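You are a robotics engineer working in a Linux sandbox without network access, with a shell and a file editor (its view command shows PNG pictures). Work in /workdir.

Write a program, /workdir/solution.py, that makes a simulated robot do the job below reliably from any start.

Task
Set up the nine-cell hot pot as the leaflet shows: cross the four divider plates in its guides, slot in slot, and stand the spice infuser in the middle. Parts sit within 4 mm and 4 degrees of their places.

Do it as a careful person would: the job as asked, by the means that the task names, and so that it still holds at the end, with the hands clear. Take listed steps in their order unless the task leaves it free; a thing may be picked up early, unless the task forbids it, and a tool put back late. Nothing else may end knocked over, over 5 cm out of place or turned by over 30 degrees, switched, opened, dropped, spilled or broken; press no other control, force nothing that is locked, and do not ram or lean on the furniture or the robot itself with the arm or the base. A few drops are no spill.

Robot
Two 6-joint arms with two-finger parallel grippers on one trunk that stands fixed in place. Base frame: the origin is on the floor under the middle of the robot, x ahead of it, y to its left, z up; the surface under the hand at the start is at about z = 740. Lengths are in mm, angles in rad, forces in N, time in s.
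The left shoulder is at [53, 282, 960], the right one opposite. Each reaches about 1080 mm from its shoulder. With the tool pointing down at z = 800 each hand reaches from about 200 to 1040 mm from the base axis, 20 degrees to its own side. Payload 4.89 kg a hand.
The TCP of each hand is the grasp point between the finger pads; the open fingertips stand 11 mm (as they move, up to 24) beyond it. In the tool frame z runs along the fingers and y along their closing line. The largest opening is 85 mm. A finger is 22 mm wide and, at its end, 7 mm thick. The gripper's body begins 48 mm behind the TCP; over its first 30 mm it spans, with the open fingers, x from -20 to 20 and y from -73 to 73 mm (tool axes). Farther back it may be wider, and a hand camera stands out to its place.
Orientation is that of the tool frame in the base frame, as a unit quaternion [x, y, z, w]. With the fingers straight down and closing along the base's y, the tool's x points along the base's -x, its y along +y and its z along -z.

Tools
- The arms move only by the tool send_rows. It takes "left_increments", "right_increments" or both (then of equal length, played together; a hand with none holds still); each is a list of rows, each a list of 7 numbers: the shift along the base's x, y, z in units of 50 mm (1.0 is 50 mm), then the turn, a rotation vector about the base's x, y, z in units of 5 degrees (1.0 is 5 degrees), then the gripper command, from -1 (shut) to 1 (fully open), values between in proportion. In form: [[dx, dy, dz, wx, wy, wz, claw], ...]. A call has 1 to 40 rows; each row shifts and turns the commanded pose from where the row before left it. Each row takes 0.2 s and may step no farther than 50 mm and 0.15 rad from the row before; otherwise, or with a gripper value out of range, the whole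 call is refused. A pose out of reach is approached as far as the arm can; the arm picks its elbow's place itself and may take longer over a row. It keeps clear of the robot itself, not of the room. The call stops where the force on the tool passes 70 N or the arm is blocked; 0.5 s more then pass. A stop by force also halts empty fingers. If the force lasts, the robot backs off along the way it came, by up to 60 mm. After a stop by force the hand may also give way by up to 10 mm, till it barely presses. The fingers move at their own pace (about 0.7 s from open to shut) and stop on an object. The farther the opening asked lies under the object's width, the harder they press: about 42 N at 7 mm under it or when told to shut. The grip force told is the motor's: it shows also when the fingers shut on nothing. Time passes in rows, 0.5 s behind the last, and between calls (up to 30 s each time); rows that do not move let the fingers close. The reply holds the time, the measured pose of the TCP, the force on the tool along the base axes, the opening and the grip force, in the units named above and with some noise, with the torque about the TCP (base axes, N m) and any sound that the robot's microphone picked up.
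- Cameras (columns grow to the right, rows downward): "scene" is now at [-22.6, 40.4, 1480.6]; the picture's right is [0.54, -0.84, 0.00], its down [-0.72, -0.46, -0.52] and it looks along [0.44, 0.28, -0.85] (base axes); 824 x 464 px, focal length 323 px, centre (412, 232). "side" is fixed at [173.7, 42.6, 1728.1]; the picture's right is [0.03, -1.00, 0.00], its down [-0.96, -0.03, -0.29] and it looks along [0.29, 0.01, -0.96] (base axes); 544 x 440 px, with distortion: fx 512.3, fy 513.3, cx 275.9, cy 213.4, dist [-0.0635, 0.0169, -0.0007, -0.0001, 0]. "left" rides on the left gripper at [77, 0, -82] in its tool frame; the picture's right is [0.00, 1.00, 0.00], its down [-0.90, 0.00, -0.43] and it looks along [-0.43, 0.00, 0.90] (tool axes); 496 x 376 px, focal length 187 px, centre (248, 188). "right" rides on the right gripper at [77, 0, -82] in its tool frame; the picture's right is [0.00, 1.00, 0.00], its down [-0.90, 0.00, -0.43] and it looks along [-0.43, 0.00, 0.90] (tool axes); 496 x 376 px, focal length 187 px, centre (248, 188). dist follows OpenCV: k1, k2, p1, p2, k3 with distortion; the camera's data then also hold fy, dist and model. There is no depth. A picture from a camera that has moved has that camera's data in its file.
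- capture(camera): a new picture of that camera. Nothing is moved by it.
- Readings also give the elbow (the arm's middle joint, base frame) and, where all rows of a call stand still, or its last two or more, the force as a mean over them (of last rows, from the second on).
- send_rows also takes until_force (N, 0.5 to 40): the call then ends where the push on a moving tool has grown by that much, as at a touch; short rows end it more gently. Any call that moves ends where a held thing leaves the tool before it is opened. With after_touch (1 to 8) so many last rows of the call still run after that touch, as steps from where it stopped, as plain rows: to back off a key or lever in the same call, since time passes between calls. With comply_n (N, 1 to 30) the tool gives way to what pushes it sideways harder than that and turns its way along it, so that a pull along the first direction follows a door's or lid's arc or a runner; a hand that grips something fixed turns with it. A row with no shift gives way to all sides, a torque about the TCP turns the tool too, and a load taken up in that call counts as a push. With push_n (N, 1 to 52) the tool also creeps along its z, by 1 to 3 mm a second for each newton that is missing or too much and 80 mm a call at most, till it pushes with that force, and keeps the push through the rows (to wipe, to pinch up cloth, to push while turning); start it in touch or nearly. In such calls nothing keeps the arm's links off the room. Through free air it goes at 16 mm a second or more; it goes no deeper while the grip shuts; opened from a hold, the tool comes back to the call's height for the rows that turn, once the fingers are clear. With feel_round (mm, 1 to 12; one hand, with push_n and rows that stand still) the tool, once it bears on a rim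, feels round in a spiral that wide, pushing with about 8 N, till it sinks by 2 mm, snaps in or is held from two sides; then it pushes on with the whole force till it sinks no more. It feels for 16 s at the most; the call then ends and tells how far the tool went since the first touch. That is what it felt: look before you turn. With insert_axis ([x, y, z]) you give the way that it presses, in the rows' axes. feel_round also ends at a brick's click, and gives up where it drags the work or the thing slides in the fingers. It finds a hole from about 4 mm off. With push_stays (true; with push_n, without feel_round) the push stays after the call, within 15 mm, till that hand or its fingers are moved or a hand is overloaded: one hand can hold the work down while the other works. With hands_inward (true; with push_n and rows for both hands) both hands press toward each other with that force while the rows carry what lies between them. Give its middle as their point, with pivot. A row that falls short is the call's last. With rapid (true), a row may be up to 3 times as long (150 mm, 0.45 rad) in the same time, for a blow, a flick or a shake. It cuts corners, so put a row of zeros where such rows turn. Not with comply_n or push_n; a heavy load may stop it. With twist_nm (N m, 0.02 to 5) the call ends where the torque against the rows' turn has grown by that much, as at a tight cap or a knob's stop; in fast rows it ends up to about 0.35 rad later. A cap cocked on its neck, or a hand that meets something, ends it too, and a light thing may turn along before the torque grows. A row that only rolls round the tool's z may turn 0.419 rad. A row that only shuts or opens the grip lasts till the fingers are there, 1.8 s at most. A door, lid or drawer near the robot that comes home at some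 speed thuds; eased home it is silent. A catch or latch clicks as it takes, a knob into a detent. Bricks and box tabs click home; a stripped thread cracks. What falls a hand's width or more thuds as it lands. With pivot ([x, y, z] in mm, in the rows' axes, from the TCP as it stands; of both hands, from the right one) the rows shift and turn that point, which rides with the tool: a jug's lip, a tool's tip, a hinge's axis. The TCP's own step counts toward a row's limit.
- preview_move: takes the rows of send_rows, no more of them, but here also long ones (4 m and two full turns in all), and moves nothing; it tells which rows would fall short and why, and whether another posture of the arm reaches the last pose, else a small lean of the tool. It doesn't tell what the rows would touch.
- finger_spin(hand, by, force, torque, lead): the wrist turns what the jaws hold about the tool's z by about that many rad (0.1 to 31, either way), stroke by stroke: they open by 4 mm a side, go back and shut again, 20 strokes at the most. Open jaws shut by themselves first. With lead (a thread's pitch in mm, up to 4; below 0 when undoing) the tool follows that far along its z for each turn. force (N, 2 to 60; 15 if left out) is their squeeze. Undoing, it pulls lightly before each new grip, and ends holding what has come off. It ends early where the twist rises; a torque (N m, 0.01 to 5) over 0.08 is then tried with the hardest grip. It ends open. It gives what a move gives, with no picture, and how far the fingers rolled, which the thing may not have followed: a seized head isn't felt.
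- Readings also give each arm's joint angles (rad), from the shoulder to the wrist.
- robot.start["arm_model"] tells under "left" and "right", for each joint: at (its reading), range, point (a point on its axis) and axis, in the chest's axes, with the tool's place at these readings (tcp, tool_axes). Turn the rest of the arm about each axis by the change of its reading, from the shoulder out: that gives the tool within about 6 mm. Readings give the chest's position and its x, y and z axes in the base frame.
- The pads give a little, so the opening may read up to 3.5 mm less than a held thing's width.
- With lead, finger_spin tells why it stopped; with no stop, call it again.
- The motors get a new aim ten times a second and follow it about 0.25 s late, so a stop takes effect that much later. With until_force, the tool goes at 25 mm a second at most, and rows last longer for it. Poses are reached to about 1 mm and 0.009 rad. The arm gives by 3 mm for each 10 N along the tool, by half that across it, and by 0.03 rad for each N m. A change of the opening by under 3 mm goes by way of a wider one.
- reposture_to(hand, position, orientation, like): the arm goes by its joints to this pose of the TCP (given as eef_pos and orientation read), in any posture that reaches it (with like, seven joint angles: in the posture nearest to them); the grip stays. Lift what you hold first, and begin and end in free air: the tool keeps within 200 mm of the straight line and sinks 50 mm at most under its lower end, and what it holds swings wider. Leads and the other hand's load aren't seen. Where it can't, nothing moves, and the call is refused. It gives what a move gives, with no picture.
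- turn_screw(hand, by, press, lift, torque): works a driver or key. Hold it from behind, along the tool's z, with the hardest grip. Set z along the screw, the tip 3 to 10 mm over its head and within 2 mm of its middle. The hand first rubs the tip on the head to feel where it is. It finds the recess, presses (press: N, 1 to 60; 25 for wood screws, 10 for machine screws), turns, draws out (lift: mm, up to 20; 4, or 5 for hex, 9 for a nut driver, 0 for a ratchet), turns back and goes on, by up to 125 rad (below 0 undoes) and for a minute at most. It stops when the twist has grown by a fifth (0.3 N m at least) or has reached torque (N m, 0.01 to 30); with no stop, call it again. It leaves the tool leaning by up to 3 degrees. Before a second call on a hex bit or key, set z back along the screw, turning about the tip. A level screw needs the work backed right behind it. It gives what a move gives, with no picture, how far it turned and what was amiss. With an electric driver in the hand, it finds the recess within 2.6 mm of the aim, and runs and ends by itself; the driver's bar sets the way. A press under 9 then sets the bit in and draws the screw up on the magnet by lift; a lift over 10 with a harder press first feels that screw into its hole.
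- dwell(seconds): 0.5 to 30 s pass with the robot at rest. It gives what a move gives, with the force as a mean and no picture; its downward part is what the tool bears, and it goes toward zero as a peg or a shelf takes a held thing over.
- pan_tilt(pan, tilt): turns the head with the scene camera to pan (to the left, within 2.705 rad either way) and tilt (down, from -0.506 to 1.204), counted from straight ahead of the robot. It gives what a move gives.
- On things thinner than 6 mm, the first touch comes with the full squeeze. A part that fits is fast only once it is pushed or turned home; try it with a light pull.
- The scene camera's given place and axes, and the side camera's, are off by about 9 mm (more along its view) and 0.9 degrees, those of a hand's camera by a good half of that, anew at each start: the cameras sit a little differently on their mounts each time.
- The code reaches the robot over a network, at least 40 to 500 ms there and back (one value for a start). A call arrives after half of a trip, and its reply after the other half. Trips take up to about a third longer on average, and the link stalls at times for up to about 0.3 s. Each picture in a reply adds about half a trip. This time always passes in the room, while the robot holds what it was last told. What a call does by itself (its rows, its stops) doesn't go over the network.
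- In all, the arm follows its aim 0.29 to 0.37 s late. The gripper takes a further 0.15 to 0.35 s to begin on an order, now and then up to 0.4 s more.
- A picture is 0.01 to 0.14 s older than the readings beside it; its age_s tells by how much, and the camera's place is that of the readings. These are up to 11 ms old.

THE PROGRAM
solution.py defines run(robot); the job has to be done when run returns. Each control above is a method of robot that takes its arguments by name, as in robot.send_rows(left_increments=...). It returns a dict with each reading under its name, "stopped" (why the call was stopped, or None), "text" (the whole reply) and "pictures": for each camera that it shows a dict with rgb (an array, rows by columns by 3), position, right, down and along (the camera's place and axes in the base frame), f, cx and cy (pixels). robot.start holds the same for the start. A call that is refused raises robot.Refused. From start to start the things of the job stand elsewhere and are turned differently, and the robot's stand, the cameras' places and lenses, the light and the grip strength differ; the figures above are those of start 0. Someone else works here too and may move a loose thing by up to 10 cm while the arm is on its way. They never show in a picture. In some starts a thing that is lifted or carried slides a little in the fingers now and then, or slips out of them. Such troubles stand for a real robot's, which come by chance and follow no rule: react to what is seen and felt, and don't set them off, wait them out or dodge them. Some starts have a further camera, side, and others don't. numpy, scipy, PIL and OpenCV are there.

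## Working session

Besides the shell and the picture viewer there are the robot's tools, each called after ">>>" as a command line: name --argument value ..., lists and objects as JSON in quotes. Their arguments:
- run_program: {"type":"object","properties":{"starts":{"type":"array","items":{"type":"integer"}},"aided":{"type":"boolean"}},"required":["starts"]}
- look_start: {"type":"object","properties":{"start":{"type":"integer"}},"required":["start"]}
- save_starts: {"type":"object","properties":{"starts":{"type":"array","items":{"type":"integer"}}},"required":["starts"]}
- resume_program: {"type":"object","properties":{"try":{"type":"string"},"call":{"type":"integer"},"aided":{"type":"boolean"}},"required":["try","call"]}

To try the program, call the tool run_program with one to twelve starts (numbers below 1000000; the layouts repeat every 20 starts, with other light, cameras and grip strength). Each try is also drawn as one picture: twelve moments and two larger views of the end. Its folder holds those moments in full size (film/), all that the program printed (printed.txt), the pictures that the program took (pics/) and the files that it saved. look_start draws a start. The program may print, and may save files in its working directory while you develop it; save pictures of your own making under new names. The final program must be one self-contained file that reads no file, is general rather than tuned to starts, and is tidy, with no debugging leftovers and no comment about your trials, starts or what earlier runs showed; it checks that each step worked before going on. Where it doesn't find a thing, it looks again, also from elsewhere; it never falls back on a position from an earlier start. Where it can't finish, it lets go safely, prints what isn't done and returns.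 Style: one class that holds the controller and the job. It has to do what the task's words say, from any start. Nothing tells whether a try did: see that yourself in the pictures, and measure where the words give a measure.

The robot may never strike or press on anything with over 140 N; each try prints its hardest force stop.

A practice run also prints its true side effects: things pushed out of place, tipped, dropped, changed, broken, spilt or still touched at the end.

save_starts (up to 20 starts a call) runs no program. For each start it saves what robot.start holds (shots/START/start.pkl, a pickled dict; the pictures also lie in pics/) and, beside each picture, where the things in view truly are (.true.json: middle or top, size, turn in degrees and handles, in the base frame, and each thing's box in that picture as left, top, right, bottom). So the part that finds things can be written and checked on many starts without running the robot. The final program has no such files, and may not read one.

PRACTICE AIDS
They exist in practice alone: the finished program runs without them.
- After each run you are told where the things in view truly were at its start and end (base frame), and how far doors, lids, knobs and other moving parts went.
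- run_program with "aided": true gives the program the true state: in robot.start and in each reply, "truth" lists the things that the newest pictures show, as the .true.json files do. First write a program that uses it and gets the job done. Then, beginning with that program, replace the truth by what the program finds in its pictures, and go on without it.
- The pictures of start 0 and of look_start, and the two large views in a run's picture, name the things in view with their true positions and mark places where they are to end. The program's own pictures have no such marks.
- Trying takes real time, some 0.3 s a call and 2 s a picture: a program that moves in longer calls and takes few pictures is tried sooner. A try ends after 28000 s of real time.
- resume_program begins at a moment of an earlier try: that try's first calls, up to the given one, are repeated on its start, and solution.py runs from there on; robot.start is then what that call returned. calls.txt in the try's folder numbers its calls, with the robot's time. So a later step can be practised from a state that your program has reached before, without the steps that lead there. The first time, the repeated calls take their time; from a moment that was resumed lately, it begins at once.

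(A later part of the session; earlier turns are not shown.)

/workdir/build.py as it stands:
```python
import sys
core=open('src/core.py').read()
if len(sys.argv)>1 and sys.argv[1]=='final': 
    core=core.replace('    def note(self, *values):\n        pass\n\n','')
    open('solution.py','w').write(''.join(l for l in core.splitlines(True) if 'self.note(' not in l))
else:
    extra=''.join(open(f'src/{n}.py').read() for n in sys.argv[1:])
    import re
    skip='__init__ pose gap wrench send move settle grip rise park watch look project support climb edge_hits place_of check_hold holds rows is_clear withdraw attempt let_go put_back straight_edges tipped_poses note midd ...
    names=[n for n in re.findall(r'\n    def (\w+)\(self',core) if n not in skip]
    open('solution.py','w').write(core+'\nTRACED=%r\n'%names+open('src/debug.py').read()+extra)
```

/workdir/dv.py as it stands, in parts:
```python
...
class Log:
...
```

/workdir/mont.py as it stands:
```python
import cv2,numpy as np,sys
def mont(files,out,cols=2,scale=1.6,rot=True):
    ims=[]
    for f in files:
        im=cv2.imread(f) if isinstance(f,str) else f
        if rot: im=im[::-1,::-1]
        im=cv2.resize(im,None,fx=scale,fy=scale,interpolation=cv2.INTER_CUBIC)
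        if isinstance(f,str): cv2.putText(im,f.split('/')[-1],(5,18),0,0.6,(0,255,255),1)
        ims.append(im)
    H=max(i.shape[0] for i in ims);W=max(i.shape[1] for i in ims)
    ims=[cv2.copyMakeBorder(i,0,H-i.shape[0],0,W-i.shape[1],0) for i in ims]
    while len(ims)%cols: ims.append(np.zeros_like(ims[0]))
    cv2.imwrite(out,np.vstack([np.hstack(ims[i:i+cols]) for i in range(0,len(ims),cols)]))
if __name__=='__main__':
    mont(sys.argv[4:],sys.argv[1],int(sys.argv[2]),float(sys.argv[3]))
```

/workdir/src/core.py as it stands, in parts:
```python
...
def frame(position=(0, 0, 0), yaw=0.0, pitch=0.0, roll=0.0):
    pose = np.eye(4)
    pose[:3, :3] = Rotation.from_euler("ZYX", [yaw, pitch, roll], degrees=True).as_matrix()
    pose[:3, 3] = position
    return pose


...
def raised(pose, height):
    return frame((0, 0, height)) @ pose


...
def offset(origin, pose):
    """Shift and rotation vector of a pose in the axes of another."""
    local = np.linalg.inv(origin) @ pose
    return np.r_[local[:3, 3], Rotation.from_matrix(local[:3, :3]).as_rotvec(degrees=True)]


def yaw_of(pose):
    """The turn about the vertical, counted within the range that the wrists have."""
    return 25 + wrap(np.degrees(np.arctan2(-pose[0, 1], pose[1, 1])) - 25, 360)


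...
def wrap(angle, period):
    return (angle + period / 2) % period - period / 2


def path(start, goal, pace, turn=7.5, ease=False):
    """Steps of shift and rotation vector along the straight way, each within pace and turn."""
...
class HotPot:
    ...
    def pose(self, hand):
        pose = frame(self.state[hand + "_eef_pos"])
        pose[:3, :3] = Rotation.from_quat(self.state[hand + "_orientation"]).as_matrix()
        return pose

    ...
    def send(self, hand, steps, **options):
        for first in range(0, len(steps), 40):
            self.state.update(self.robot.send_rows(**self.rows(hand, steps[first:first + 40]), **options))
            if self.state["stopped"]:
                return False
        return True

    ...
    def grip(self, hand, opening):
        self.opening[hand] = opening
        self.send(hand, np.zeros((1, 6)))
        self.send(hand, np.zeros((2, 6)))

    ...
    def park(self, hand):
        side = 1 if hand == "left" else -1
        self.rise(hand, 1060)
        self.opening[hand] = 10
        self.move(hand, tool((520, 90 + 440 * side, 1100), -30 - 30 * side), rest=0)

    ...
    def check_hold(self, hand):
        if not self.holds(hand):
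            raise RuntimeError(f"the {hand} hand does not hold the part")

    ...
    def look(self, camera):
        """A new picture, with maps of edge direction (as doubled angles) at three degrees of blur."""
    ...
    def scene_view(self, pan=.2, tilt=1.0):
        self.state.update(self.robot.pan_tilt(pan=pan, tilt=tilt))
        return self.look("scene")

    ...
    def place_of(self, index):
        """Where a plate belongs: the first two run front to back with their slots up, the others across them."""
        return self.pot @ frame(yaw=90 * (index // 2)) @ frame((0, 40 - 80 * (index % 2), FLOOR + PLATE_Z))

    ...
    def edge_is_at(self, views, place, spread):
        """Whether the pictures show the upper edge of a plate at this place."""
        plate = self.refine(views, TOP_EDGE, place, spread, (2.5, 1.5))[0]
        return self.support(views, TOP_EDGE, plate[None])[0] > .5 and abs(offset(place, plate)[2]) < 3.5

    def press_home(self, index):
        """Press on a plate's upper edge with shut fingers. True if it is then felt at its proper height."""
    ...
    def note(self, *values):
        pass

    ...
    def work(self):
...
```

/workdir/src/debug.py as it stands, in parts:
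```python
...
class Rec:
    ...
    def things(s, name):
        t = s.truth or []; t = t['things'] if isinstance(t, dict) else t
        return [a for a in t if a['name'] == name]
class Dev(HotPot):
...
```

```bash
cd /workdir && cat > src/faults2.py <<'E'

class Faults(Dev):
    """Practice only: lets one plate go early, and doubts one seated plate, then the normal job goes on."""
    def setup(self):
        self.rng = np.random.default_rng(int(self.robot.start['pictures']['scene']['rgb'].astype(np.int64).sum()))
        self.kind = KINDS[self.rng.integers(len(KINDS))]
        self.drop_at = int(self.rng.integers(4)); self.doubt_at = int(self.rng.integers(4)); self.picks = 0
    def is_seated(self, views, index):
        if index == self.doubt_at and index in self.fed:
            self.doubt_at = None
            if self.edge_is_at(views, self.place_of(index), (0, 1, 3, 0, 1, .3)):
                print('PRESS', index, self.press_home(index)); return True
        return Dev.is_seated(self, views, index)
    def pick_plate(self, slots):
        hold = Dev.pick_plate(self, slots)
        self.picks += 1
        if self.picks - 1 == self.drop_at:
            if self.kind == 'carry':
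                steps = path(self.pose('right'), raised(self.place_of(self.drop_at), 114) @ np.linalg.inv(hold), 25, ease=True)
                self.send('right', steps[:int(len(steps) * self.rng.uniform(.15, 1.05))])
            at = self.pose('right')[:3, 3]
            self.grip('right', 5); self.grip('right', 0)
            self.look('right')
            t = [(t['centre'], t['yaw'], t['tilt']) for t in self.robot.things('divider plate')]
            print('STAGED', self.kind, self.drop_at, 'call', len(self.robot.calls), at.round()); self.robot.note('STAGED', self.kind, t)
            self.check_hold('right')
        return hold
def run(robot):
    rec = Rec(robot); job = Faults(rec); rec.job = job; job.setup()
    try: job.work()
    finally: pickle.dump(dict(calls=rec.calls, start=robot.start), open('log.pkl', 'wb'))
E
echo "KINDS=['top']" > src/opt2.py; python build.py faults2 opt2 && python -c "import solution"
```

```text
(no output)
```

>>> run_program --starts '[0,1,2,3,4,5,7,8]' --aided true

```text
start 0: the program ran to its end; ended at 714 s after 401 calls; force stops 0; side effects: none; picture: runs/026_start0/film.png
truly, at the start (base frame, mm): square pot middle [419.0, 160.0, 785.0], turned -91.0 degrees; divider plate middle [422.0, -37.0, 792.0], turned -4.0 degrees; divider plate middle [419.0, -73.0, 792.0], turned -4.0 degrees; divider plate middle [416.0, -109.0, 792.0], turned -4.0 degrees; divider plate middle [414.0, -145.0, 792.0], turned -4.0 degrees; spice infuser middle [375.0, 374.0, 792.0], turned -179.0 degrees; leaflet middle [729.0, 117.0, 873.0], turned -76.0 degrees; test key middle [442.0, -490.0, 811.0], slid to -0.0 (shut 0.0, open 3.0); plate holder middle [418.0, -89.0, 758.0], turned -94.0 degrees; leaflet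 middle [785.0, -520.0, 873.0], turned -90.0 degrees
truly, at the end (base frame, mm): square pot middle [421.0, 160.0, 785.0], turned -91.0 degrees; divider plate middle [421.0, 199.0, 784.0], turned -1.0 degrees; divider plate middle [420.0, 119.0, 784.0], turned -1.0 degrees; divider plate middle [380.0, 159.0, 784.0], turned 89.0 degrees; divider plate middle [461.0, 158.0, 784.0], turned 89.0 degrees; spice infuser middle [420.0, 159.0, 796.0], turned -178.0 degrees; test key middle [442.0, -490.0, 811.0], slid to -0.0 (shut 0.0, open 3.0); leaflet middle [785.0, -520.0, 873.0], turned -90.0 degrees; blue lane button middle [471.0, -644.0, 764.0], turned -90.0 degrees; plate holder middle [418.0, -89.0, 758.0], turned -95.0 degrees
truly, parts that move: test key slides from 0 (shut) to 3 (open) mm: -0 at the start, -0 to -0 on the way, -0 at the end
STAGED top 3 call 273 [ 413. -145.  927.]
SETBACK call 273 the right hand does not hold the part~
PRESS 3 True
The hot pot is set up.

start 1: the program ran to its end; ended at 1283 s after 434 calls; force stops 0; side effects: none; picture: runs/026_start1/film.png
truly, at the start (base frame, mm): square pot middle [454.0, 155.0, 785.0], turned -89.0 degrees; divider plate middle [510.0, -70.0, 792.0], turned -13.0 degrees; divider plate middle [502.0, -105.0, 792.0], turned -13.0 degrees; divider plate middle [494.0, -141.0, 792.0], turned -13.0 degrees; divider plate middle [486.0, -176.0, 792.0], turned -13.0 degrees; spice infuser middle [445.0, 362.0, 792.0], turned 139.0 degrees; plate holder middle [498.0, -122.0, 758.0], turned -103.0 degrees; test key middle [492.0, -490.0, 811.0], slid to -0.0 (shut 0.0, open 3.0); leaflet middle [780.0, 196.0, 873.0], turned -87.0 degrees; leaflet middle [835.0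, -520.0, 873.0], turned -90.0 degrees
truly, at the end (base frame, mm): square pot middle [454.0, 156.0, 785.0], turned -89.0 degrees; divider plate middle [453.0, 195.0, 784.0], turned 1.0 degrees; divider plate middle [454.0, 115.0, 784.0], turned 1.0 degrees; divider plate middle [494.0, -71.0, 777.0], turned -5.0 degrees; divider plate middle [414.0, 155.0, 784.0], turned 91.0 degrees; spice infuser middle [445.0, 362.0, 792.0], turned 139.0 degrees; test key middle [492.0, -490.0, 811.0], slid to -0.0 (shut 0.0, open 3.0); plate holder middle [498.0, -122.0, 758.0], turned -103.0 degrees; blue lane button middle [521.0, -644.0, 764.0], turned -90.0 degrees; leaflet middle [835.0, -520.0, 873.0], turned -90.0 degrees
truly, parts that move: test key slides from 0 (shut) to 3 (open) mm: -0 at the start, -0 to -0 on the way, -0 at the end
SETBACK call 180 the right arm stopped: stopped in row 8 ~: the held thing left the tool; t
STAGED top 3 call 211 [ 486. -174.  926.]
SETBACK call 211 the right hand does not hold the part~
PRESS 2 True
SETBACK call 315 no plate that can be taken was found~
SETBACK call 343 no plate that can be taken was found~
SETBACK call 371 no plate that can be taken was found~
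SETBACK call 399 no plate that can be taken was found~
SETBACK call 427 no plate that can be taken was found~
Not done: plate 4, the infuser (no plate that can be taken was found)

start 2: the program ran to its end; ended at 599 s after 404 calls; force stops 0; side effects: none; picture: runs/026_start2/film.png
truly, at the start (base frame, mm): square pot middle [381.0, 155.0, 785.0], turned -92.0 degrees; divider plate middle [327.0, -43.0, 792.0], turned 7.0 degrees; divider plate middle [331.0, -78.0, 792.0], turned 7.0 degrees; divider plate middle [336.0, -114.0, 792.0], turned 7.0 degrees; divider plate middle [340.0, -150.0, 792.0], turned 7.0 degrees; spice infuser middle [437.0, 361.0, 792.0], turned -154.0 degrees; leaflet middle [724.0, 147.0, 873.0], turned -99.0 degrees; test key middle [442.0, -490.0, 811.0], slid to -0.0 (shut 0.0, open 3.0); plate holder middle [333.0, -95.0, 758.0], turned -83.0 degrees
truly, at the end (base frame, mm): square pot middle [381.0, 155.0, 785.0], turned -92.0 degrees; divider plate middle [382.0, 194.0, 784.0], turned -2.0 degrees; divider plate middle [380.0, 114.0, 784.0], turned -2.0 degrees; divider plate middle [340.0, 156.0, 784.0], turned 88.0 degrees; divider plate middle [421.0, 153.0, 784.0], turned 88.0 degrees; spice infuser middle [380.0, 154.0, 796.0], turned -153.0 degrees; test key middle [442.0, -490.0, 811.0], slid to -0.0 (shut 0.0, open 3.0); leaflet middle [785.0, -520.0, 873.0], turned -90.0 degrees; blue lane button middle [471.0, -644.0, 764.0], turned -90.0 degrees
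truly, parts that move: test key slides from 0 (shut) to 3 (open) mm: -0 at the start, -0 to -0 on the way, -0 at the end
STAGED top 0 call 48 [328. -42. 927.]
SETBACK call 48 the right hand does not hold the part~
PRESS 0 True
SETBACK call 217 the right arm stopped: stopped in row 7 ~: the held thing left the tool; t
The hot pot is set up.

start 3: the program ran to its end; ended at 571 s after 383 calls; force stops 0; side effects: none; picture: runs/026_start3/film.png
truly, at the start (base frame, mm): square pot middle [377.0, 257.0, 785.0], turned -92.0 degrees; divider plate middle [348.0, 46.0, 792.0], turned 4.0 degrees; divider plate middle [350.0, 10.0, 792.0], turned 4.0 degrees; divider plate middle [353.0, -26.0, 792.0], turned 4.0 degrees; divider plate middle [355.0, -62.0, 792.0], turned 4.0 degrees; spice infuser middle [468.0, 483.0, 792.0], turned 155.0 degrees; leaflet middle [678.0, 192.0, 873.0], turned -76.0 degrees; plate holder middle [351.0, -7.0, 758.0], turned -86.0 degrees; test key middle [442.0, -390.0, 811.0], slid to -0.0 (shut 0.0, open 3.0)
truly, at the end (base frame, mm): square pot middle [377.0, 257.0, 785.0], turned -92.0 degrees; divider plate middle [378.0, 297.0, 784.0], turned -2.0 degrees; divider plate middle [376.0, 217.0, 784.0], turned -2.0 degrees; divider plate middle [337.0, 259.0, 784.0], turned 88.0 degrees; divider plate middle [418.0, 256.0, 784.0], turned 88.0 degrees; spice infuser middle [377.0, 258.0, 796.0], turned 155.0 degrees; test key middle [442.0, -390.0, 811.0], slid to -0.0 (shut 0.0, open 3.0); leaflet middle [785.0, -420.0, 873.0], turned -90.0 degrees; blue lane button middle [471.0, -544.0, 764.0], turned -90.0 degrees; button holder middle [396.0, -570.0, 752.0], turned -90.0 degrees
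truly, parts that move: test key slides from 0 (shut) to 3 (open) mm: -0 at the start, -0 to -0 on the way, -0 at the end
PRESS 0 True
STAGED top 1 call 123 [349.  12. 927.]
SETBACK call 123 the right hand does not hold the part~
The hot pot is set up.

start 4: the program ran to its end; ended at 746 s after 403 calls; force stops 0; side effects: none; picture: runs/026_start4/film.png
truly, at the start (base frame, mm): square pot middle [440.0, 122.0, 785.0], turned -89.0 degrees; divider plate middle [464.0, -110.0, 792.0], turned -19.0 degrees; divider plate middle [452.0, -144.0, 792.0], turned -19.0 degrees; divider plate middle [441.0, -178.0, 792.0], turned -19.0 degrees; divider plate middle [429.0, -212.0, 792.0], turned -19.0 degrees; spice infuser middle [473.0, 321.0, 792.0], turned 145.0 degrees; leaflet middle [788.0, 94.0, 873.0], turned -81.0 degrees; test key middle [492.0, -540.0, 811.0], slid to -0.0 (shut 0.0, open 3.0); leaflet middle [835.0, -570.0, 873.0], turned -90.0 degrees; plate holder middle [447.0, -160.0, 758.0], turned -109.0 degrees
truly, at the end (base frame, mm): 
truly, parts that move: test key slides from 0 (shut) to 3 (open) mm: -0 at the start, -0 to -0 on the way, -0 at the end
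STAGED top 0 call 48 [ 463. -108.  927.]
SETBACK call 48 the right hand does not hold the part~
PRESS 2 True
SETBACK call 354 the infuser is no longer where it was se~
The hot pot is set up.

start 5: the program ran to its end; ended at 785 s after 461 calls; force stops 0; side effects: none; picture: runs/026_start5/film.png
truly, at the start (base frame, mm): square pot middle [419.0, 59.0, 785.0], turned -87.0 degrees; divider plate middle [484.0, -149.0, 792.0], turned 12.0 degrees; divider plate middle [491.0, -185.0, 792.0], turned 12.0 degrees; divider plate middle [499.0, -220.0, 792.0], turned 12.0 degrees; divider plate middle [506.0, -255.0, 792.0], turned 12.0 degrees; spice infuser middle [346.0, 297.0, 792.0], turned 72.0 degrees; leaflet middle [796.0, 55.0, 873.0], turned -97.0 degrees; test key middle [492.0, -590.0, 811.0], slid to -0.0 (shut 0.0, open 3.0); leaflet middle [835.0, -620.0, 873.0], turned -90.0 degrees; plate holder middle [495.0, -201.0, 758.0], turned -78.0 degrees; blue lane button middle [521.0, -744.0, 764.0], turned -90.0 degrees
truly, at the end (base frame, mm): square pot middle [420.0, 59.0, 785.0], turned -87.0 degrees; divider plate middle [418.0, 99.0, 784.0], turned 3.0 degrees; divider plate middle [422.0, 19.0, 784.0], turned 3.0 degrees; divider plate middle [380.0, 56.0, 784.0], turned 93.0 degrees; divider plate middle [460.0, 62.0, 784.0], turned 93.0 degrees; spice infuser middle [421.0, 60.0, 796.0], turned 65.0 degrees; test key middle [492.0, -590.0, 811.0], slid to -0.0 (shut 0.0, open 3.0); plate holder middle [495.0, -202.0, 758.0], turned -78.0 degrees
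truly, parts that move: test key slides from 0 (shut) to 3 (open) mm: -0 at the start, -0 to -0 on the way, -0 at the end
STAGED top 2 call 184 [ 498. -220.  926.]
SETBACK call 184 the right hand does not hold the part~
SETBACK call 209 the right arm stopped: stopped in row 7 ~: the held thing left the tool; t
PRESS 3 True
SETBACK call 381 the left arm stopped: stopped in row 9 (~the held thing left the tool; the
SETBACK call 410 the left arm stopped: stopped in row 10 ~ the held thing left the tool; th
The hot pot is set up.

start 7: the program ran to its end; ended at 711 s after 384 calls; force stops 0; side effects: none; picture: runs/026_start7/film.png
truly, at the start (base frame, mm): square pot middle [417.0, 111.0, 785.0], turned -87.0 degrees; divider plate middle [418.0, -113.0, 792.0], turned -13.0 degrees; divider plate middle [410.0, -149.0, 792.0], turned -13.0 degrees; divider plate middle [403.0, -184.0, 792.0], turned -13.0 degrees; divider plate middle [395.0, -219.0, 792.0], turned -13.0 degrees; spice infuser middle [324.0, 312.0, 792.0], turned 109.0 degrees; leaflet middle [714.0, 51.0, 873.0], turned -83.0 degrees; plate holder middle [407.0, -165.0, 758.0], turned -103.0 degrees; test key middle [442.0, -540.0, 811.0], slid to -0.0 (shut 0.0, open 3.0)
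truly, at the end (base frame, mm): square pot middle [417.0, 111.0, 785.0], turned -87.0 degrees; divider plate middle [415.0, 151.0, 784.0], turned 3.0 degrees; divider plate middle [419.0, 71.0, 784.0], turned 3.0 degrees; divider plate middle [377.0, 108.0, 784.0], turned 93.0 degrees; divider plate middle [457.0, 114.0, 784.0], turned 93.0 degrees; spice infuser middle [417.0, 112.0, 796.0], turned 109.0 degrees; test key middle [442.0, -540.0, 811.0], slid to -0.0 (shut 0.0, open 3.0); plate holder middle [407.0, -166.0, 758.0], turned -102.0 degrees; leaflet middle [785.0, -570.0, 873.0], turned -90.0 degrees
truly, parts that move: test key slides from 0 (shut) to 3 (open) mm: -0 at the start, -0 to -0 on the way, -0 at the end
STAGED top 1 call 121 [ 410. -148.  926.]
SETBACK call 121 the right hand does not hold the part~
PRESS 1 True
The hot pot is set up.

start 8: the program ran to its end; ended at 620 s after 377 calls; force stops 0; side effects: none; picture: runs/026_start8/film.png
truly, at the start (base frame, mm): square pot middle [436.0, 158.0, 785.0], turned -89.0 degrees; divider plate middle [345.0, -50.0, 792.0], turned -6.0 degrees; divider plate middle [341.0, -86.0, 792.0], turned -6.0 degrees; divider plate middle [337.0, -122.0, 792.0], turned -6.0 degrees; divider plate middle [333.0, -158.0, 792.0], turned -6.0 degrees; spice infuser middle [480.0, 364.0, 792.0], turned -65.0 degrees; leaflet middle [773.0, 63.0, 873.0], turned -91.0 degrees; test key middle [442.0, -490.0, 811.0], slid to -0.0 (shut 0.0, open 3.0); leaflet middle [785.0, -520.0, 873.0], turned -90.0 degrees; plate holder middle [339.0, -103.0, 758.0], turned -96.0 degrees
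truly, at the end (base frame, mm): square pot middle [436.0, 158.0, 785.0], turned -89.0 degrees; divider plate middle [435.0, 197.0, 784.0], turned 1.0 degrees; divider plate middle [436.0, 117.0, 784.0], turned 1.0 degrees; divider plate middle [396.0, 157.0, 784.0], turned 91.0 degrees; divider plate middle [476.0, 158.0, 784.0], turned 91.0 degrees; spice infuser middle [434.0, 157.0, 796.0], turned -65.0 degrees; test key middle [442.0, -490.0, 811.0], slid to -0.0 (shut 0.0, open 3.0); leaflet middle [785.0, -520.0, 873.0], turned -90.0 degrees; blue lane button middle [471.0, -644.0, 764.0], turned -90.0 degrees
truly, parts that move: test key slides from 0 (shut) to 3 (open) mm: -0 at the start, -0 to -0 on the way, -0 at the end
PRESS 2 True
STAGED top 3 call 255 [ 332. -158.  926.]
SETBACK call 255 the right hand does not hold the part~
The hot pot is set up.
```

```bash
cd /workdir && cat > t43.py <<'E'
from dv import *
import sys
for run in sorted(r[5:] for p in sys.argv[1:] for r in glob.glob('runs/'+p+'*')):
    L=Log(run); pr=None; held=False
    for i,c in enumerate(L.calls):
        r=c['reply']
        if 'right_eef_pos' not in r: continue
        real=bool(r.get('stopped') and 'left the tool' in r['stopped'] and 'right hand' in r['stopped'])
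        staged=c['name']=='send_rows' and 'right_increments' in c['kw'] and abs(c['kw']['right_increments'][0][6]-(5/42.5-1))<1e-3 and len(c['kw']['right_increments'])==1
        if real or staged:
            after=[things(p,'divider plate') for p in L.pics if p.n>i+1 and p.tag.endswith('find_plate')][:1]
            print(run,i+1,'real' if real else 'staged',np.round(r['right_eef_pos']),[([int(v) for v in t['centre']],int(t['yaw']),t['tilt']) for a in after for t in a if t['centre'][2]!=784])
E
python t43.py 026 009_start1; python - <<'E'
import cv2,glob,numpy as np
f=sorted(glob.glob('/workdir/runs/026_start1/pics/*_right.png'))
print([x.split('/')[-1][:3] for x in f][-30:])
ims=[cv2.imread(x) for x in f[-8:-4]]
cv2.imwrite('/workdir/tmp/flat.png',cv2.resize(np.vstack([np.hstack(ims[:2]),np.hstack(ims[2:])]),None,fx=1.3,fy=1.3,interpolation=cv2.INTER_CUBIC))
E
```

```text
009_start1 192 real [ 493. -142.  923.] [([493, -141, 792], -13, 178), ([486, -176, 792], -13, 178)]
026_start0 269 staged [ 413. -145.  927.] [([413, -141, 792], -5, 177)]
026_start1 180 real [466. -37. 926.] [([494, -71, 777], -5, 90), ([486, -174, 792], -13, 180)]
026_start1 207 staged [ 486. -174.  926.] [([494, -71, 777], -5, 90), ([487, -174, 792], -12, 179)]
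026_start2 44 staged [327. -42. 927.] [([328, -41, 792], 6, 0), ([331, -77, 792], 7, 0), ([335, -113, 792], 7, 180), ([339, -148, 792], 7, 180)]
026_start2 217 real [ 334. -114.  923.] [([334, -111, 792], 7, 176), ([339, -149, 792], 6, 180)]
026_start3 119 staged [349.  12. 927.] [([349, 9, 792], 4, 2), ([352, -25, 792], 4, 180), ([355, -61, 792], 4, 180)]
026_start4 44 staged [ 463. -108.  927.] [([464, -107, 792], -19, 4), ([453, -143, 792], -19, 0), ([441, -177, 792], -19, 180), ([430, -211, 792], -19, 180)]
026_start5 180 staged [ 499. -220.  926.] [([501, -220, 792], 12, 177), ([506, -256, 792], 12, 178)]
026_start5 209 real [ 500. -219.  925.] [([499, -217, 792], 12, 176), ([506, -256, 792], 12, 178)]
026_start7 117 staged [ 410. -148.  927.] [([411, -148, 792], -13, 2), ([403, -184, 792], -13, 178), ([395, -219, 792], -13, 178)]
026_start8 251 staged [ 332. -158.  926.] [([344, -160, 792], -6, 176)]
['386', '389', '391', '401', '404', '406', '408', '411', '415', '417', '419', '422', '431', '434', '437', '439', '441', '446', '448', '450', '452', '462', '465', '467', '469', '471', '476', '478', '480', '482']
```

View /workdir/tmp/flat.png

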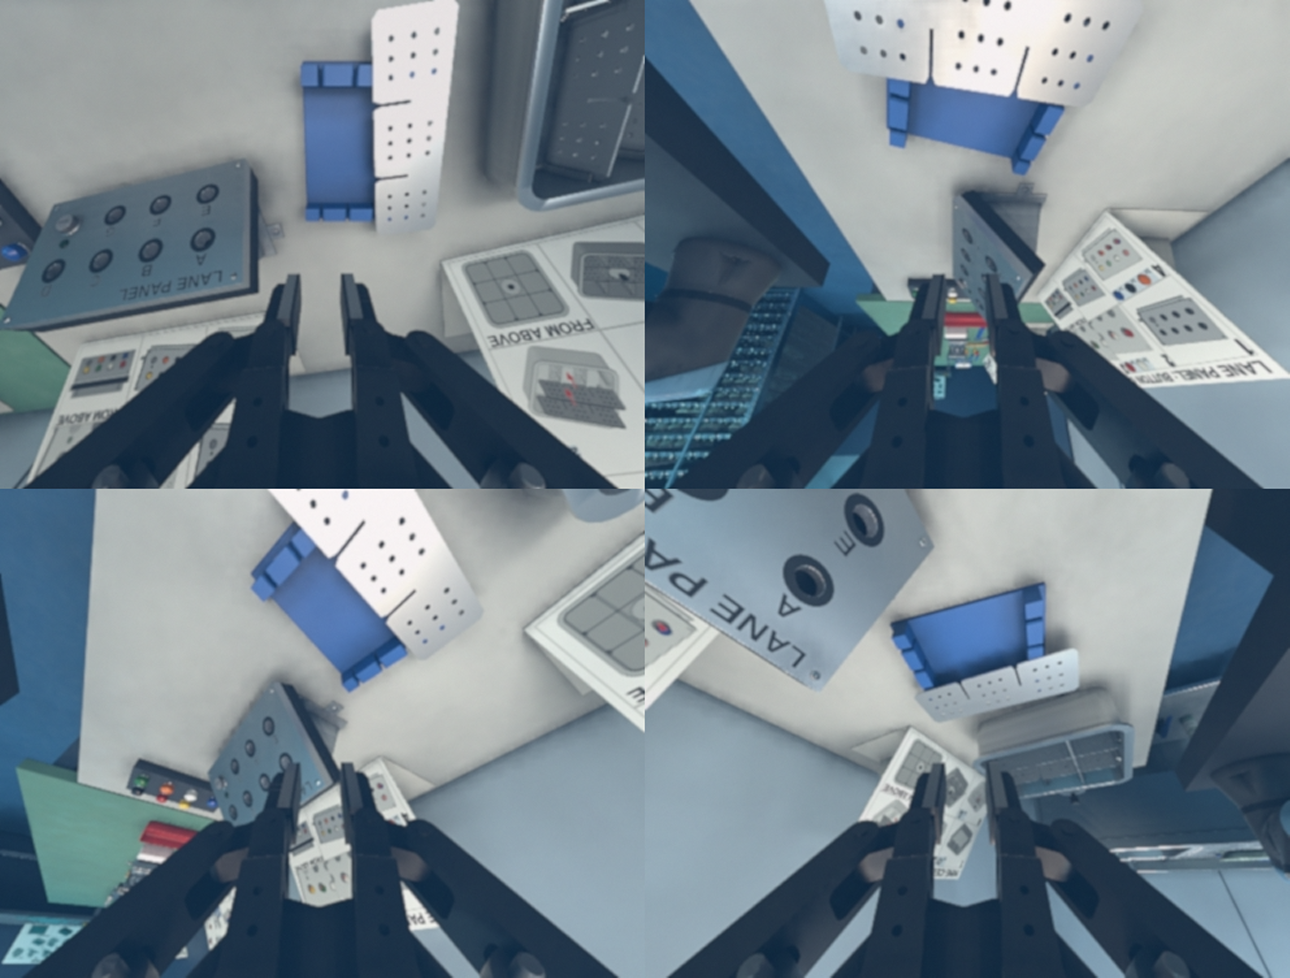

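```bash
cd /workdir && cat > src/faults3.py <<'E'

class Done(Exception): pass
class Faults(Dev):
    """Practice only: lets one plate go during the carry, records how it rests, and ends."""
    def setup(self):
        self.rng = np.random.default_rng(int(self.robot.start['pictures']['scene']['rgb'].astype(np.int64).sum()))
        self.drop_at = int(self.rng.integers(4)); self.picks = 0
    def pick_plate(self, slots):
        hold = Dev.pick_plate(self, slots)
        self.picks += 1
        if self.picks - 1 == self.drop_at:
            steps = path(self.pose('right'), raised(self.place_of(self.drop_at), 114) @ np.linalg.inv(hold), 25, ease=True)
            share = self.rng.uniform(.15, .85); n = int(len(steps) * share)
            rows = self.rows('right', steps[:n + 3])['right_increments']
            for row in rows[max(n - 3, 0):]: row[6] = 6 / 42.5 - 1
            self.state.update(self.robot.send_rows(right_increments=rows))
            self.held.clear(); self.grip('right', 22)
            self.park('right'); self.park('left'); self.scene_view()
            t = [(list(offset(self.pot, frame(t['centre']))[:3].round().astype(int).tolist()), int(wrap(t['yaw'] - yaw_of(self.pot), 180)), t['tilt']) for t in self.robot.things('divider plate') if t['centre'][2] not in (784, 792)]
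            print('STAGED', self.drop_at, '%.2f' % share, 'call', len(self.robot.calls), t)
            pickle.dump({k: getattr(self, k) for k in 'mount pot rack missing surveyed opening'.split()}, open('state.pkl', 'wb'))
            raise Done
        return hold
def run(robot):
    rec = Rec(robot); job = Faults(rec); rec.job = job; job.setup()
    try: job.work()
    except Done: pass
    finally: pickle.dump(dict(calls=rec.calls, start=robot.start), open('log.pkl', 'wb'))
E
python build.py faults3 && python -c "import solution"
```

```text
(no output)
```

>>> run_program --starts '[0,1,2,3,4,5,6,7,8,9,10,11]' --aided true

```text
start 0: the program ran to its end; ended at 485 s after 281 calls; force stops 0; side effects: none; picture: runs/027_start0/film.png
truly, at the start (base frame, mm): square pot middle [419.0, 160.0, 785.0], turned -91.0 degrees; divider plate middle [422.0, -37.0, 792.0], turned -4.0 degrees; divider plate middle [419.0, -73.0, 792.0], turned -4.0 degrees; divider plate middle [416.0, -109.0, 792.0], turned -4.0 degrees; divider plate middle [414.0, -145.0, 792.0], turned -4.0 degrees; spice infuser middle [375.0, 374.0, 792.0], turned -179.0 degrees; leaflet middle [729.0, 117.0, 873.0], turned -76.0 degrees; test key middle [442.0, -490.0, 811.0], slid to -0.0 (shut 0.0, open 3.0); plate holder middle [418.0, -89.0, 758.0], turned -94.0 degrees; leaflet middle [785.0, -520.0, 873.0], turned -90.0 degrees
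truly, at the end (base frame, mm): square pot middle [419.0, 159.0, 785.0], turned -91.0 degrees; divider plate middle [420.0, 199.0, 784.0], turned -1.0 degrees; divider plate middle [419.0, 119.0, 784.0], turned -1.0 degrees; divider plate middle [379.0, 159.0, 784.0], turned 89.0 degrees; divider plate middle [431.0, 90.0, 829.0], turned 71.0 degrees; spice infuser middle [375.0, 374.0, 792.0], turned -179.0 degrees; test key middle [442.0, -490.0, 811.0], slid to -0.0 (shut 0.0, open 3.0); leaflet middle [785.0, -520.0, 873.0], turned -90.0 degrees; plate holder middle [418.0, -90.0, 758.0], turned -95.0 degrees; blue lane button middle [471.0, -644.0, 764.0], turned -90.0 degrees
truly, parts that move: test key slides from 0 (shut) to 3 (open) mm: -0 at the start, -0 to -0 on the way, -0 at the end
STAGED 3 0.82 call 281 [([13, -68, 89], 71, 89)]

start 1: the program ran to its end; ended at 463 s after 243 calls; force stops 0; side effects: none; picture: runs/027_start1/film.png
truly, at the start (base frame, mm): square pot middle [454.0, 155.0, 785.0], turned -89.0 degrees; divider plate middle [510.0, -70.0, 792.0], turned -13.0 degrees; divider plate middle [502.0, -105.0, 792.0], turned -13.0 degrees; divider plate middle [494.0, -141.0, 792.0], turned -13.0 degrees; divider plate middle [486.0, -176.0, 792.0], turned -13.0 degrees; spice infuser middle [445.0, 362.0, 792.0], turned 139.0 degrees; plate holder middle [498.0, -122.0, 758.0], turned -103.0 degrees; test key middle [492.0, -490.0, 811.0], slid to -0.0 (shut 0.0, open 3.0); leaflet middle [780.0, 196.0, 873.0], turned -87.0 degrees; leaflet middle [835.0, -520.0, 873.0], turned -90.0 degrees
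truly, at the end (base frame, mm): square pot middle [454.0, 155.0, 785.0], turned -89.0 degrees; divider plate middle [452.0, 195.0, 784.0], turned 1.0 degrees; divider plate middle [454.0, 115.0, 784.0], turned 1.0 degrees; divider plate middle [413.0, 155.0, 784.0], turned 92.0 degrees; divider plate middle [451.0, -7.0, 761.0], turned 0.0 degrees; spice infuser middle [445.0, 362.0, 792.0], turned 139.0 degrees; test key middle [492.0, -490.0, 811.0], slid to -0.0 (shut 0.0, open 3.0); plate holder middle [497.0, -126.0, 758.0], turned -101.0 degrees; blue lane button middle [521.0, -644.0, 764.0], turned -90.0 degrees; leaflet middle [835.0, -520.0, 873.0], turned -90.0 degrees
truly, parts that move: test key slides from 0 (shut) to 3 (open) mm: -0 at the start, -0 to -0 on the way, -0 at the end
STAGED 3 0.60 call 243 [([-8, -162, 21], -1, 60)]

start 2: the program ran to its end; ended at 464 s after 309 calls; force stops 0; side effects: none; picture: runs/027_start2/film.png
truly, at the start (base frame, mm): square pot middle [381.0, 155.0, 785.0], turned -92.0 degrees; divider plate middle [327.0, -43.0, 792.0], turned 7.0 degrees; divider plate middle [331.0, -78.0, 792.0], turned 7.0 degrees; divider plate middle [336.0, -114.0, 792.0], turned 7.0 degrees; divider plate middle [340.0, -150.0, 792.0], turned 7.0 degrees; spice infuser middle [437.0, 361.0, 792.0], turned -154.0 degrees; leaflet middle [724.0, 147.0, 873.0], turned -99.0 degrees; test key middle [442.0, -490.0, 811.0], slid to -0.0 (shut 0.0, open 3.0); plate holder middle [333.0, -95.0, 758.0], turned -83.0 degrees
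truly, at the end (base frame, mm): square pot middle [381.0, 155.0, 785.0], turned -92.0 degrees; divider plate middle [382.0, 194.0, 784.0], turned -2.0 degrees; divider plate middle [380.0, 114.0, 784.0], turned -2.0 degrees; divider plate middle [341.0, 155.0, 784.0], turned 88.0 degrees; divider plate middle [378.0, -44.0, 790.0], turned 14.0 degrees; spice infuser middle [437.0, 361.0, 792.0], turned -154.0 degrees; test key middle [442.0, -490.0, 811.0], slid to -0.0 (shut 0.0, open 3.0); leaflet middle [785.0, -520.0, 873.0], turned -90.0 degrees; blue lane button middle [471.0, -644.0, 764.0], turned -90.0 degrees
truly, parts that move: test key slides from 0 (shut) to 3 (open) mm: -0 at the start, -0 to -0 on the way, -0 at the end
SETBACK call 249 the right arm stopped: stopped in row 7 ~: the held thing left the tool; t
SETBACK call 274 the right arm stopped: stopped in row 8 ~: the held thing left the tool; t
STAGED 3 0.59 call 309 [([4, -198, 50], 15, 115)]

start 3: the program ran to its end; ended at 200 s after 124 calls; force stops 0; side effects: none; picture: runs/027_start3/film.png
truly, at the start (base frame, mm): square pot middle [377.0, 257.0, 785.0], turned -92.0 degrees; divider plate middle [348.0, 46.0, 792.0], turned 4.0 degrees; divider plate middle [350.0, 10.0, 792.0], turned 4.0 degrees; divider plate middle [353.0, -26.0, 792.0], turned 4.0 degrees; divider plate middle [355.0, -62.0, 792.0], turned 4.0 degrees; spice infuser middle [468.0, 483.0, 792.0], turned 155.0 degrees; leaflet middle [678.0, 192.0, 873.0], turned -76.0 degrees; plate holder middle [351.0, -7.0, 758.0], turned -86.0 degrees; test key middle [442.0, -390.0, 811.0], slid to -0.0 (shut 0.0, open 3.0)
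truly, at the end (base frame, mm): square pot middle [377.0, 257.0, 785.0], turned -92.0 degrees; divider plate middle [378.0, 296.0, 784.0], turned -2.0 degrees; divider plate middle [352.0, 9.0, 792.0], turned 3.0 degrees; divider plate middle [353.0, -26.0, 792.0], turned 3.0 degrees; divider plate middle [355.0, -62.0, 792.0], turned 3.0 degrees; spice infuser middle [468.0, 483.0, 792.0], turned 155.0 degrees; test key middle [442.0, -390.0, 811.0], slid to -0.0 (shut 0.0, open 3.0); leaflet middle [785.0, -420.0, 873.0], turned -90.0 degrees; blue lane button middle [471.0, -544.0, 764.0], turned -90.0 degrees; button holder middle [396.0, -570.0, 752.0], turned -90.0 degrees
truly, parts that move: test key slides from 0 (shut) to 3 (open) mm: -0 at the start, -0 to -0 on the way, -0 at the end
STAGED 1 0.24 call 124 []

start 4: the program ran to its end; ended at 129 s after 52 calls; force stops 0; side effects: none; picture: runs/027_start4/film.png
truly, at the start (base frame, mm): square pot middle [440.0, 122.0, 785.0], turned -89.0 degrees; divider plate middle [464.0, -110.0, 792.0], turned -19.0 degrees; divider plate middle [452.0, -144.0, 792.0], turned -19.0 degrees; divider plate middle [441.0, -178.0, 792.0], turned -19.0 degrees; divider plate middle [429.0, -212.0, 792.0], turned -19.0 degrees; spice infuser middle [473.0, 321.0, 792.0], turned 145.0 degrees; leaflet middle [788.0, 94.0, 873.0], turned -81.0 degrees; test key middle [492.0, -540.0, 811.0], slid to -0.0 (shut 0.0, open 3.0); leaflet middle [835.0, -570.0, 873.0], turned -90.0 degrees; plate holder middle [447.0, -160.0, 758.0], turned -109.0 degrees
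truly, at the end (base frame, mm): square pot middle [440.0, 122.0, 785.0], turned -89.0 degrees; divider plate middle [472.0, -73.0, 764.0], turned 1.0 degrees; divider plate middle [452.0, -146.0, 792.0], turned -18.0 degrees; divider plate middle [441.0, -178.0, 792.0], turned -18.0 degrees; divider plate middle [430.0, -212.0, 792.0], turned -18.0 degrees; spice infuser middle [473.0, 321.0, 792.0], turned 145.0 degrees; test key middle [492.0, -540.0, 811.0], slid to -0.0 (shut 0.0, open 3.0); plate holder middle [447.0, -162.0, 758.0], turned -108.0 degrees
truly, parts that move: test key slides from 0 (shut) to 3 (open) mm: -0 at the start, -0 to -0 on the way, -0 at the end
STAGED 0 0.63 call 52 [([27, -196, 24], 0, 90)]

start 5: the program ran to its end; ended at 303 s after 183 calls; force stops 0; side effects: none; picture: runs/027_start5/film.png
truly, at the start (base frame, mm): square pot middle [419.0, 59.0, 785.0], turned -87.0 degrees; divider plate middle [484.0, -149.0, 792.0], turned 12.0 degrees; divider plate middle [491.0, -185.0, 792.0], turned 12.0 degrees; divider plate middle [499.0, -220.0, 792.0], turned 12.0 degrees; divider plate middle [506.0, -255.0, 792.0], turned 12.0 degrees; spice infuser middle [346.0, 297.0, 792.0], turned 72.0 degrees; leaflet middle [796.0, 55.0, 873.0], turned -97.0 degrees; test key middle [492.0, -590.0, 811.0], slid to -0.0 (shut 0.0, open 3.0); leaflet middle [835.0, -620.0, 873.0], turned -90.0 degrees; plate holder middle [495.0, -201.0, 758.0], turned -78.0 degrees; blue lane button middle [521.0, -744.0, 764.0], turned -90.0 degrees
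truly, at the end (base frame, mm): square pot middle [420.0, 59.0, 785.0], turned -87.0 degrees; divider plate middle [419.0, 99.0, 784.0], turned 3.0 degrees; divider plate middle [422.0, 19.0, 784.0], turned 3.0 degrees; divider plate middle [410.0, -42.0, 830.0], turned 57.0 degrees; divider plate middle [506.0, -255.0, 792.0], turned 12.0 degrees; spice infuser middle [346.0, 297.0, 792.0], turned 72.0 degrees; test key middle [492.0, -590.0, 811.0], slid to -0.0 (shut 0.0, open 3.0); plate holder middle [495.0, -201.0, 758.0], turned -78.0 degrees
truly, parts that move: test key slides from 0 (shut) to 3 (open) mm: -0 at the start, -0 to -0 on the way, -0 at the end
STAGED 2 0.71 call 183 [([-13, -100, 90], 54, 88)]

start 6: the program ran to its end; ended at 291 s after 189 calls; force stops 0; side effects: none; picture: runs/027_start6/film.png
truly, at the start (base frame, mm): square pot middle [495.0, 179.0, 785.0], turned -86.0 degrees; divider plate middle [544.0, -57.0, 792.0], turned -30.0 degrees; divider plate middle [526.0, -88.0, 792.0], turned -30.0 degrees; divider plate middle [508.0, -119.0, 792.0], turned -30.0 degrees; divider plate middle [489.0, -150.0, 792.0], turned -30.0 degrees; spice infuser middle [494.0, 382.0, 792.0], turned 160.0 degrees; plate holder middle [517.0, -102.0, 758.0], turned -120.0 degrees; leaflet middle [781.0, 114.0, 873.0], turned -88.0 degrees; test key middle [492.0, -490.0, 811.0], slid to -0.0 (shut 0.0, open 3.0)
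truly, at the end (base frame, mm): square pot middle [495.0, 179.0, 785.0], turned -86.0 degrees; divider plate middle [493.0, 219.0, 784.0], turned 4.0 degrees; divider plate middle [498.0, 139.0, 784.0], turned 4.0 degrees; divider plate middle [518.0, -44.0, 777.0], turned -17.0 degrees; divider plate middle [490.0, -149.0, 792.0], turned -30.0 degrees; spice infuser middle [494.0, 382.0, 792.0], turned 160.0 degrees; test key middle [492.0, -490.0, 811.0], slid to -0.0 (shut 0.0, open 3.0); plate holder middle [517.0, -102.0, 758.0], turned -120.0 degrees; blue lane button middle [521.0, -644.0, 764.0], turned -90.0 degrees; leaflet middle [835.0, -520.0, 873.0], turned -90.0 degrees
truly, parts that move: test key slides from 0 (shut) to 3 (open) mm: -0 at the start, -0 to -0 on the way, -0 at the end
STAGED 2 0.27 call 189 [([7, -223, 37], -20, 90)]

start 7: the program ran to its end; ended at 241 s after 122 calls; force stops 0; side effects: none; picture: runs/027_start7/film.png
truly, at the start (base frame, mm): square pot middle [417.0, 111.0, 785.0], turned -87.0 degrees; divider plate middle [418.0, -113.0, 792.0], turned -13.0 degrees; divider plate middle [410.0, -149.0, 792.0], turned -13.0 degrees; divider plate middle [403.0, -184.0, 792.0], turned -13.0 degrees; divider plate middle [395.0, -219.0, 792.0], turned -13.0 degrees; spice infuser middle [324.0, 312.0, 792.0], turned 109.0 degrees; leaflet middle [714.0, 51.0, 873.0], turned -83.0 degrees; plate holder middle [407.0, -165.0, 758.0], turned -103.0 degrees; test key middle [442.0, -540.0, 811.0], slid to -0.0 (shut 0.0, open 3.0)
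truly, at the end (base frame, mm): square pot middle [417.0, 111.0, 785.0], turned -87.0 degrees; divider plate middle [416.0, 152.0, 784.0], turned 3.0 degrees; divider plate middle [416.0, -33.0, 780.0], turned -3.0 degrees; divider plate middle [403.0, -184.0, 792.0], turned -13.0 degrees; divider plate middle [395.0, -219.0, 792.0], turned -13.0 degrees; spice infuser middle [324.0, 312.0, 792.0], turned 109.0 degrees; test key middle [442.0, -540.0, 811.0], slid to -0.0 (shut 0.0, open 3.0); plate holder middle [407.0, -165.0, 758.0], turned -103.0 degrees; leaflet middle [785.0, -570.0, 873.0], turned -90.0 degrees
truly, parts that move: test key slides from 0 (shut) to 3 (open) mm: -0 at the start, -0 to -0 on the way, -0 at the end
STAGED 1 0.69 call 122 [([-9, -144, 40], -6, 10)]

start 8: the program ran to its end; ended at 318 s after 193 calls; force stops 0; side effects: none; picture: runs/027_start8/film.png
truly, at the start (base frame, mm): square pot middle [436.0, 158.0, 785.0], turned -89.0 degrees; divider plate middle [345.0, -50.0, 792.0], turned -6.0 degrees; divider plate middle [341.0, -86.0, 792.0], turned -6.0 degrees; divider plate middle [337.0, -122.0, 792.0], turned -6.0 degrees; divider plate middle [333.0, -158.0, 792.0], turned -6.0 degrees; spice infuser middle [480.0, 364.0, 792.0], turned -65.0 degrees; leaflet middle [773.0, 63.0, 873.0], turned -91.0 degrees; test key middle [442.0, -490.0, 811.0], slid to -0.0 (shut 0.0, open 3.0); leaflet middle [785.0, -520.0, 873.0], turned -90.0 degrees; plate holder middle [339.0, -103.0, 758.0], turned -96.0 degrees
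truly, at the end (base frame, mm): square pot middle [436.0, 158.0, 785.0], turned -89.0 degrees; divider plate middle [436.0, 198.0, 784.0], turned 1.0 degrees; divider plate middle [436.0, 118.0, 784.0], turned 1.0 degrees; divider plate middle [370.0, 64.0, 830.0], turned 61.0 degrees; divider plate middle [333.0, -158.0, 792.0], turned -7.0 degrees; spice infuser middle [480.0, 364.0, 792.0], turned -65.0 degrees; test key middle [442.0, -490.0, 811.0], slid to -0.0 (shut 0.0, open 3.0); leaflet middle [785.0, -520.0, 873.0], turned -90.0 degrees; blue lane button middle [471.0, -644.0, 764.0], turned -90.0 degrees
truly, parts that move: test key slides from 0 (shut) to 3 (open) mm: -0 at the start, -0 to -0 on the way, -0 at the end
STAGED 2 0.74 call 193 [([-67, -93, 90], 60, 89)]

start 9: the program ran to its end; ended at 338 s after 191 calls; force stops 0; side effects: none; picture: runs/027_start9/film.png
truly, at the start (base frame, mm): square pot middle [416.0, 170.0, 785.0], turned -90.0 degrees; divider plate middle [391.0, -69.0, 792.0], turned 3.0 degrees; divider plate middle [393.0, -105.0, 792.0], turned 3.0 degrees; divider plate middle [395.0, -141.0, 792.0], turned 3.0 degrees; divider plate middle [397.0, -177.0, 792.0], turned 3.0 degrees; spice infuser middle [517.0, 367.0, 792.0], turned 126.0 degrees; leaflet middle [733.0, 199.0, 873.0], turned -82.0 degrees; test key middle [442.0, -490.0, 811.0], slid to -0.0 (shut 0.0, open 3.0); leaflet middle [785.0, -520.0, 873.0], turned -90.0 degrees; plate holder middle [394.0, -121.0, 758.0], turned -87.0 degrees
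truly, at the end (base frame, mm): square pot middle [416.0, 170.0, 785.0], turned -90.0 degrees; divider plate middle [416.0, 210.0, 784.0], turned 0.0 degrees; divider plate middle [415.0, 130.0, 784.0], turned 0.0 degrees; divider plate middle [340.0, -6.0, 741.0], turned 2.0 degrees; divider plate middle [397.0, -177.0, 792.0], turned 3.0 degrees; spice infuser middle [517.0, 367.0, 792.0], turned 126.0 degrees; test key middle [442.0, -490.0, 811.0], slid to -0.0 (shut 0.0, open 3.0); leaflet middle [785.0, -520.0, 873.0], turned -90.0 degrees; plate holder middle [394.0, -122.0, 758.0], turned -87.0 degrees; blue lane button middle [471.0, -644.0, 764.0], turned -90.0 degrees
truly, parts that move: test key slides from 0 (shut) to 3 (open) mm: -0 at the start, -0 to -0 on the way, -0 at the end
STAGED 2 0.74 call 191 [([-76, -176, 1], 2, 90)]

start 10: the program ran to its end; ended at 283 s after 187 calls; force stops 0; side effects: none; picture: runs/027_start10/film.png
truly, at the start (base frame, mm): square pot middle [402.0, 160.0, 785.0], turned -86.0 degrees; divider plate middle [391.0, -45.0, 792.0], turned -9.0 degrees; divider plate middle [386.0, -80.0, 792.0], turned -9.0 degrees; divider plate middle [380.0, -116.0, 792.0], turned -9.0 degrees; divider plate middle [375.0, -151.0, 792.0], turned -9.0 degrees; spice infuser middle [346.0, 383.0, 792.0], turned -77.0 degrees; leaflet middle [744.0, 192.0, 873.0], turned -94.0 degrees; plate holder middle [383.0, -97.0, 758.0], turned -99.0 degrees; test key middle [442.0, -490.0, 811.0], slid to -0.0 (shut 0.0, open 3.0); leaflet middle [785.0, -520.0, 873.0], turned -90.0 degrees
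truly, at the end (base frame, mm): square pot middle [402.0, 160.0, 785.0], turned -86.0 degrees; divider plate middle [400.0, 200.0, 784.0], turned 4.0 degrees; divider plate middle [404.0, 120.0, 784.0], turned 4.0 degrees; divider plate middle [381.0, -44.0, 777.0], turned 1.0 degrees; divider plate middle [375.0, -151.0, 792.0], turned -9.0 degrees; spice infuser middle [346.0, 383.0, 792.0], turned -77.0 degrees; test key middle [442.0, -490.0, 811.0], slid to -0.0 (shut 0.0, open 3.0); leaflet middle [785.0, -520.0, 873.0], turned -90.0 degrees; blue lane button middle [471.0, -644.0, 764.0], turned -90.0 degrees
truly, parts that move: test key slides from 0 (shut) to 3 (open) mm: -0 at the start, -0 to -0 on the way, -0 at the end
STAGED 2 0.25 call 187 [([-34, -202, 37], -2, 90)]

start 11: the program ran to its end; ended at 121 s after 54 calls; force stops 0; side effects: none; picture: runs/027_start11/film.png
truly, at the start (base frame, mm): square pot middle [403.0, 174.0, 785.0], turned 91.0 degrees; divider plate middle [524.0, -100.0, 792.0], turned -19.0 degrees; divider plate middle [512.0, -134.0, 792.0], turned -19.0 degrees; divider plate middle [501.0, -168.0, 792.0], turned -19.0 degrees; divider plate middle [489.0, -203.0, 792.0], turned -19.0 degrees; spice infuser middle [377.0, 367.0, 792.0], turned 80.0 degrees; plate holder middle [507.0, -150.0, 758.0], turned -109.0 degrees; leaflet middle [778.0, 153.0, 873.0], turned -89.0 degrees
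truly, at the end (base frame, mm): square pot middle [403.0, 174.0, 785.0], turned 91.0 degrees; divider plate middle [525.0, -97.0, 792.0], turned -19.0 degrees; divider plate middle [506.0, -96.0, 814.0], turned -19.0 degrees; divider plate middle [501.0, -167.0, 792.0], turned -19.0 degrees; divider plate middle [489.0, -201.0, 792.0], turned -19.0 degrees; spice infuser middle [377.0, 367.0, 792.0], turned 80.0 degrees; test key middle [492.0, -540.0, 811.0], slid to -0.0 (shut 0.0, open 3.0); plate holder middle [507.0, -150.0, 758.0], turned -109.0 degrees
truly, parts that move: test key slides from 0 (shut) to 3 (open) mm: -0 at the start, -0 to -0 on the way, -0 at the end
STAGED 0 0.31 call 54 [([96, -272, 74], -20, 19)]
```

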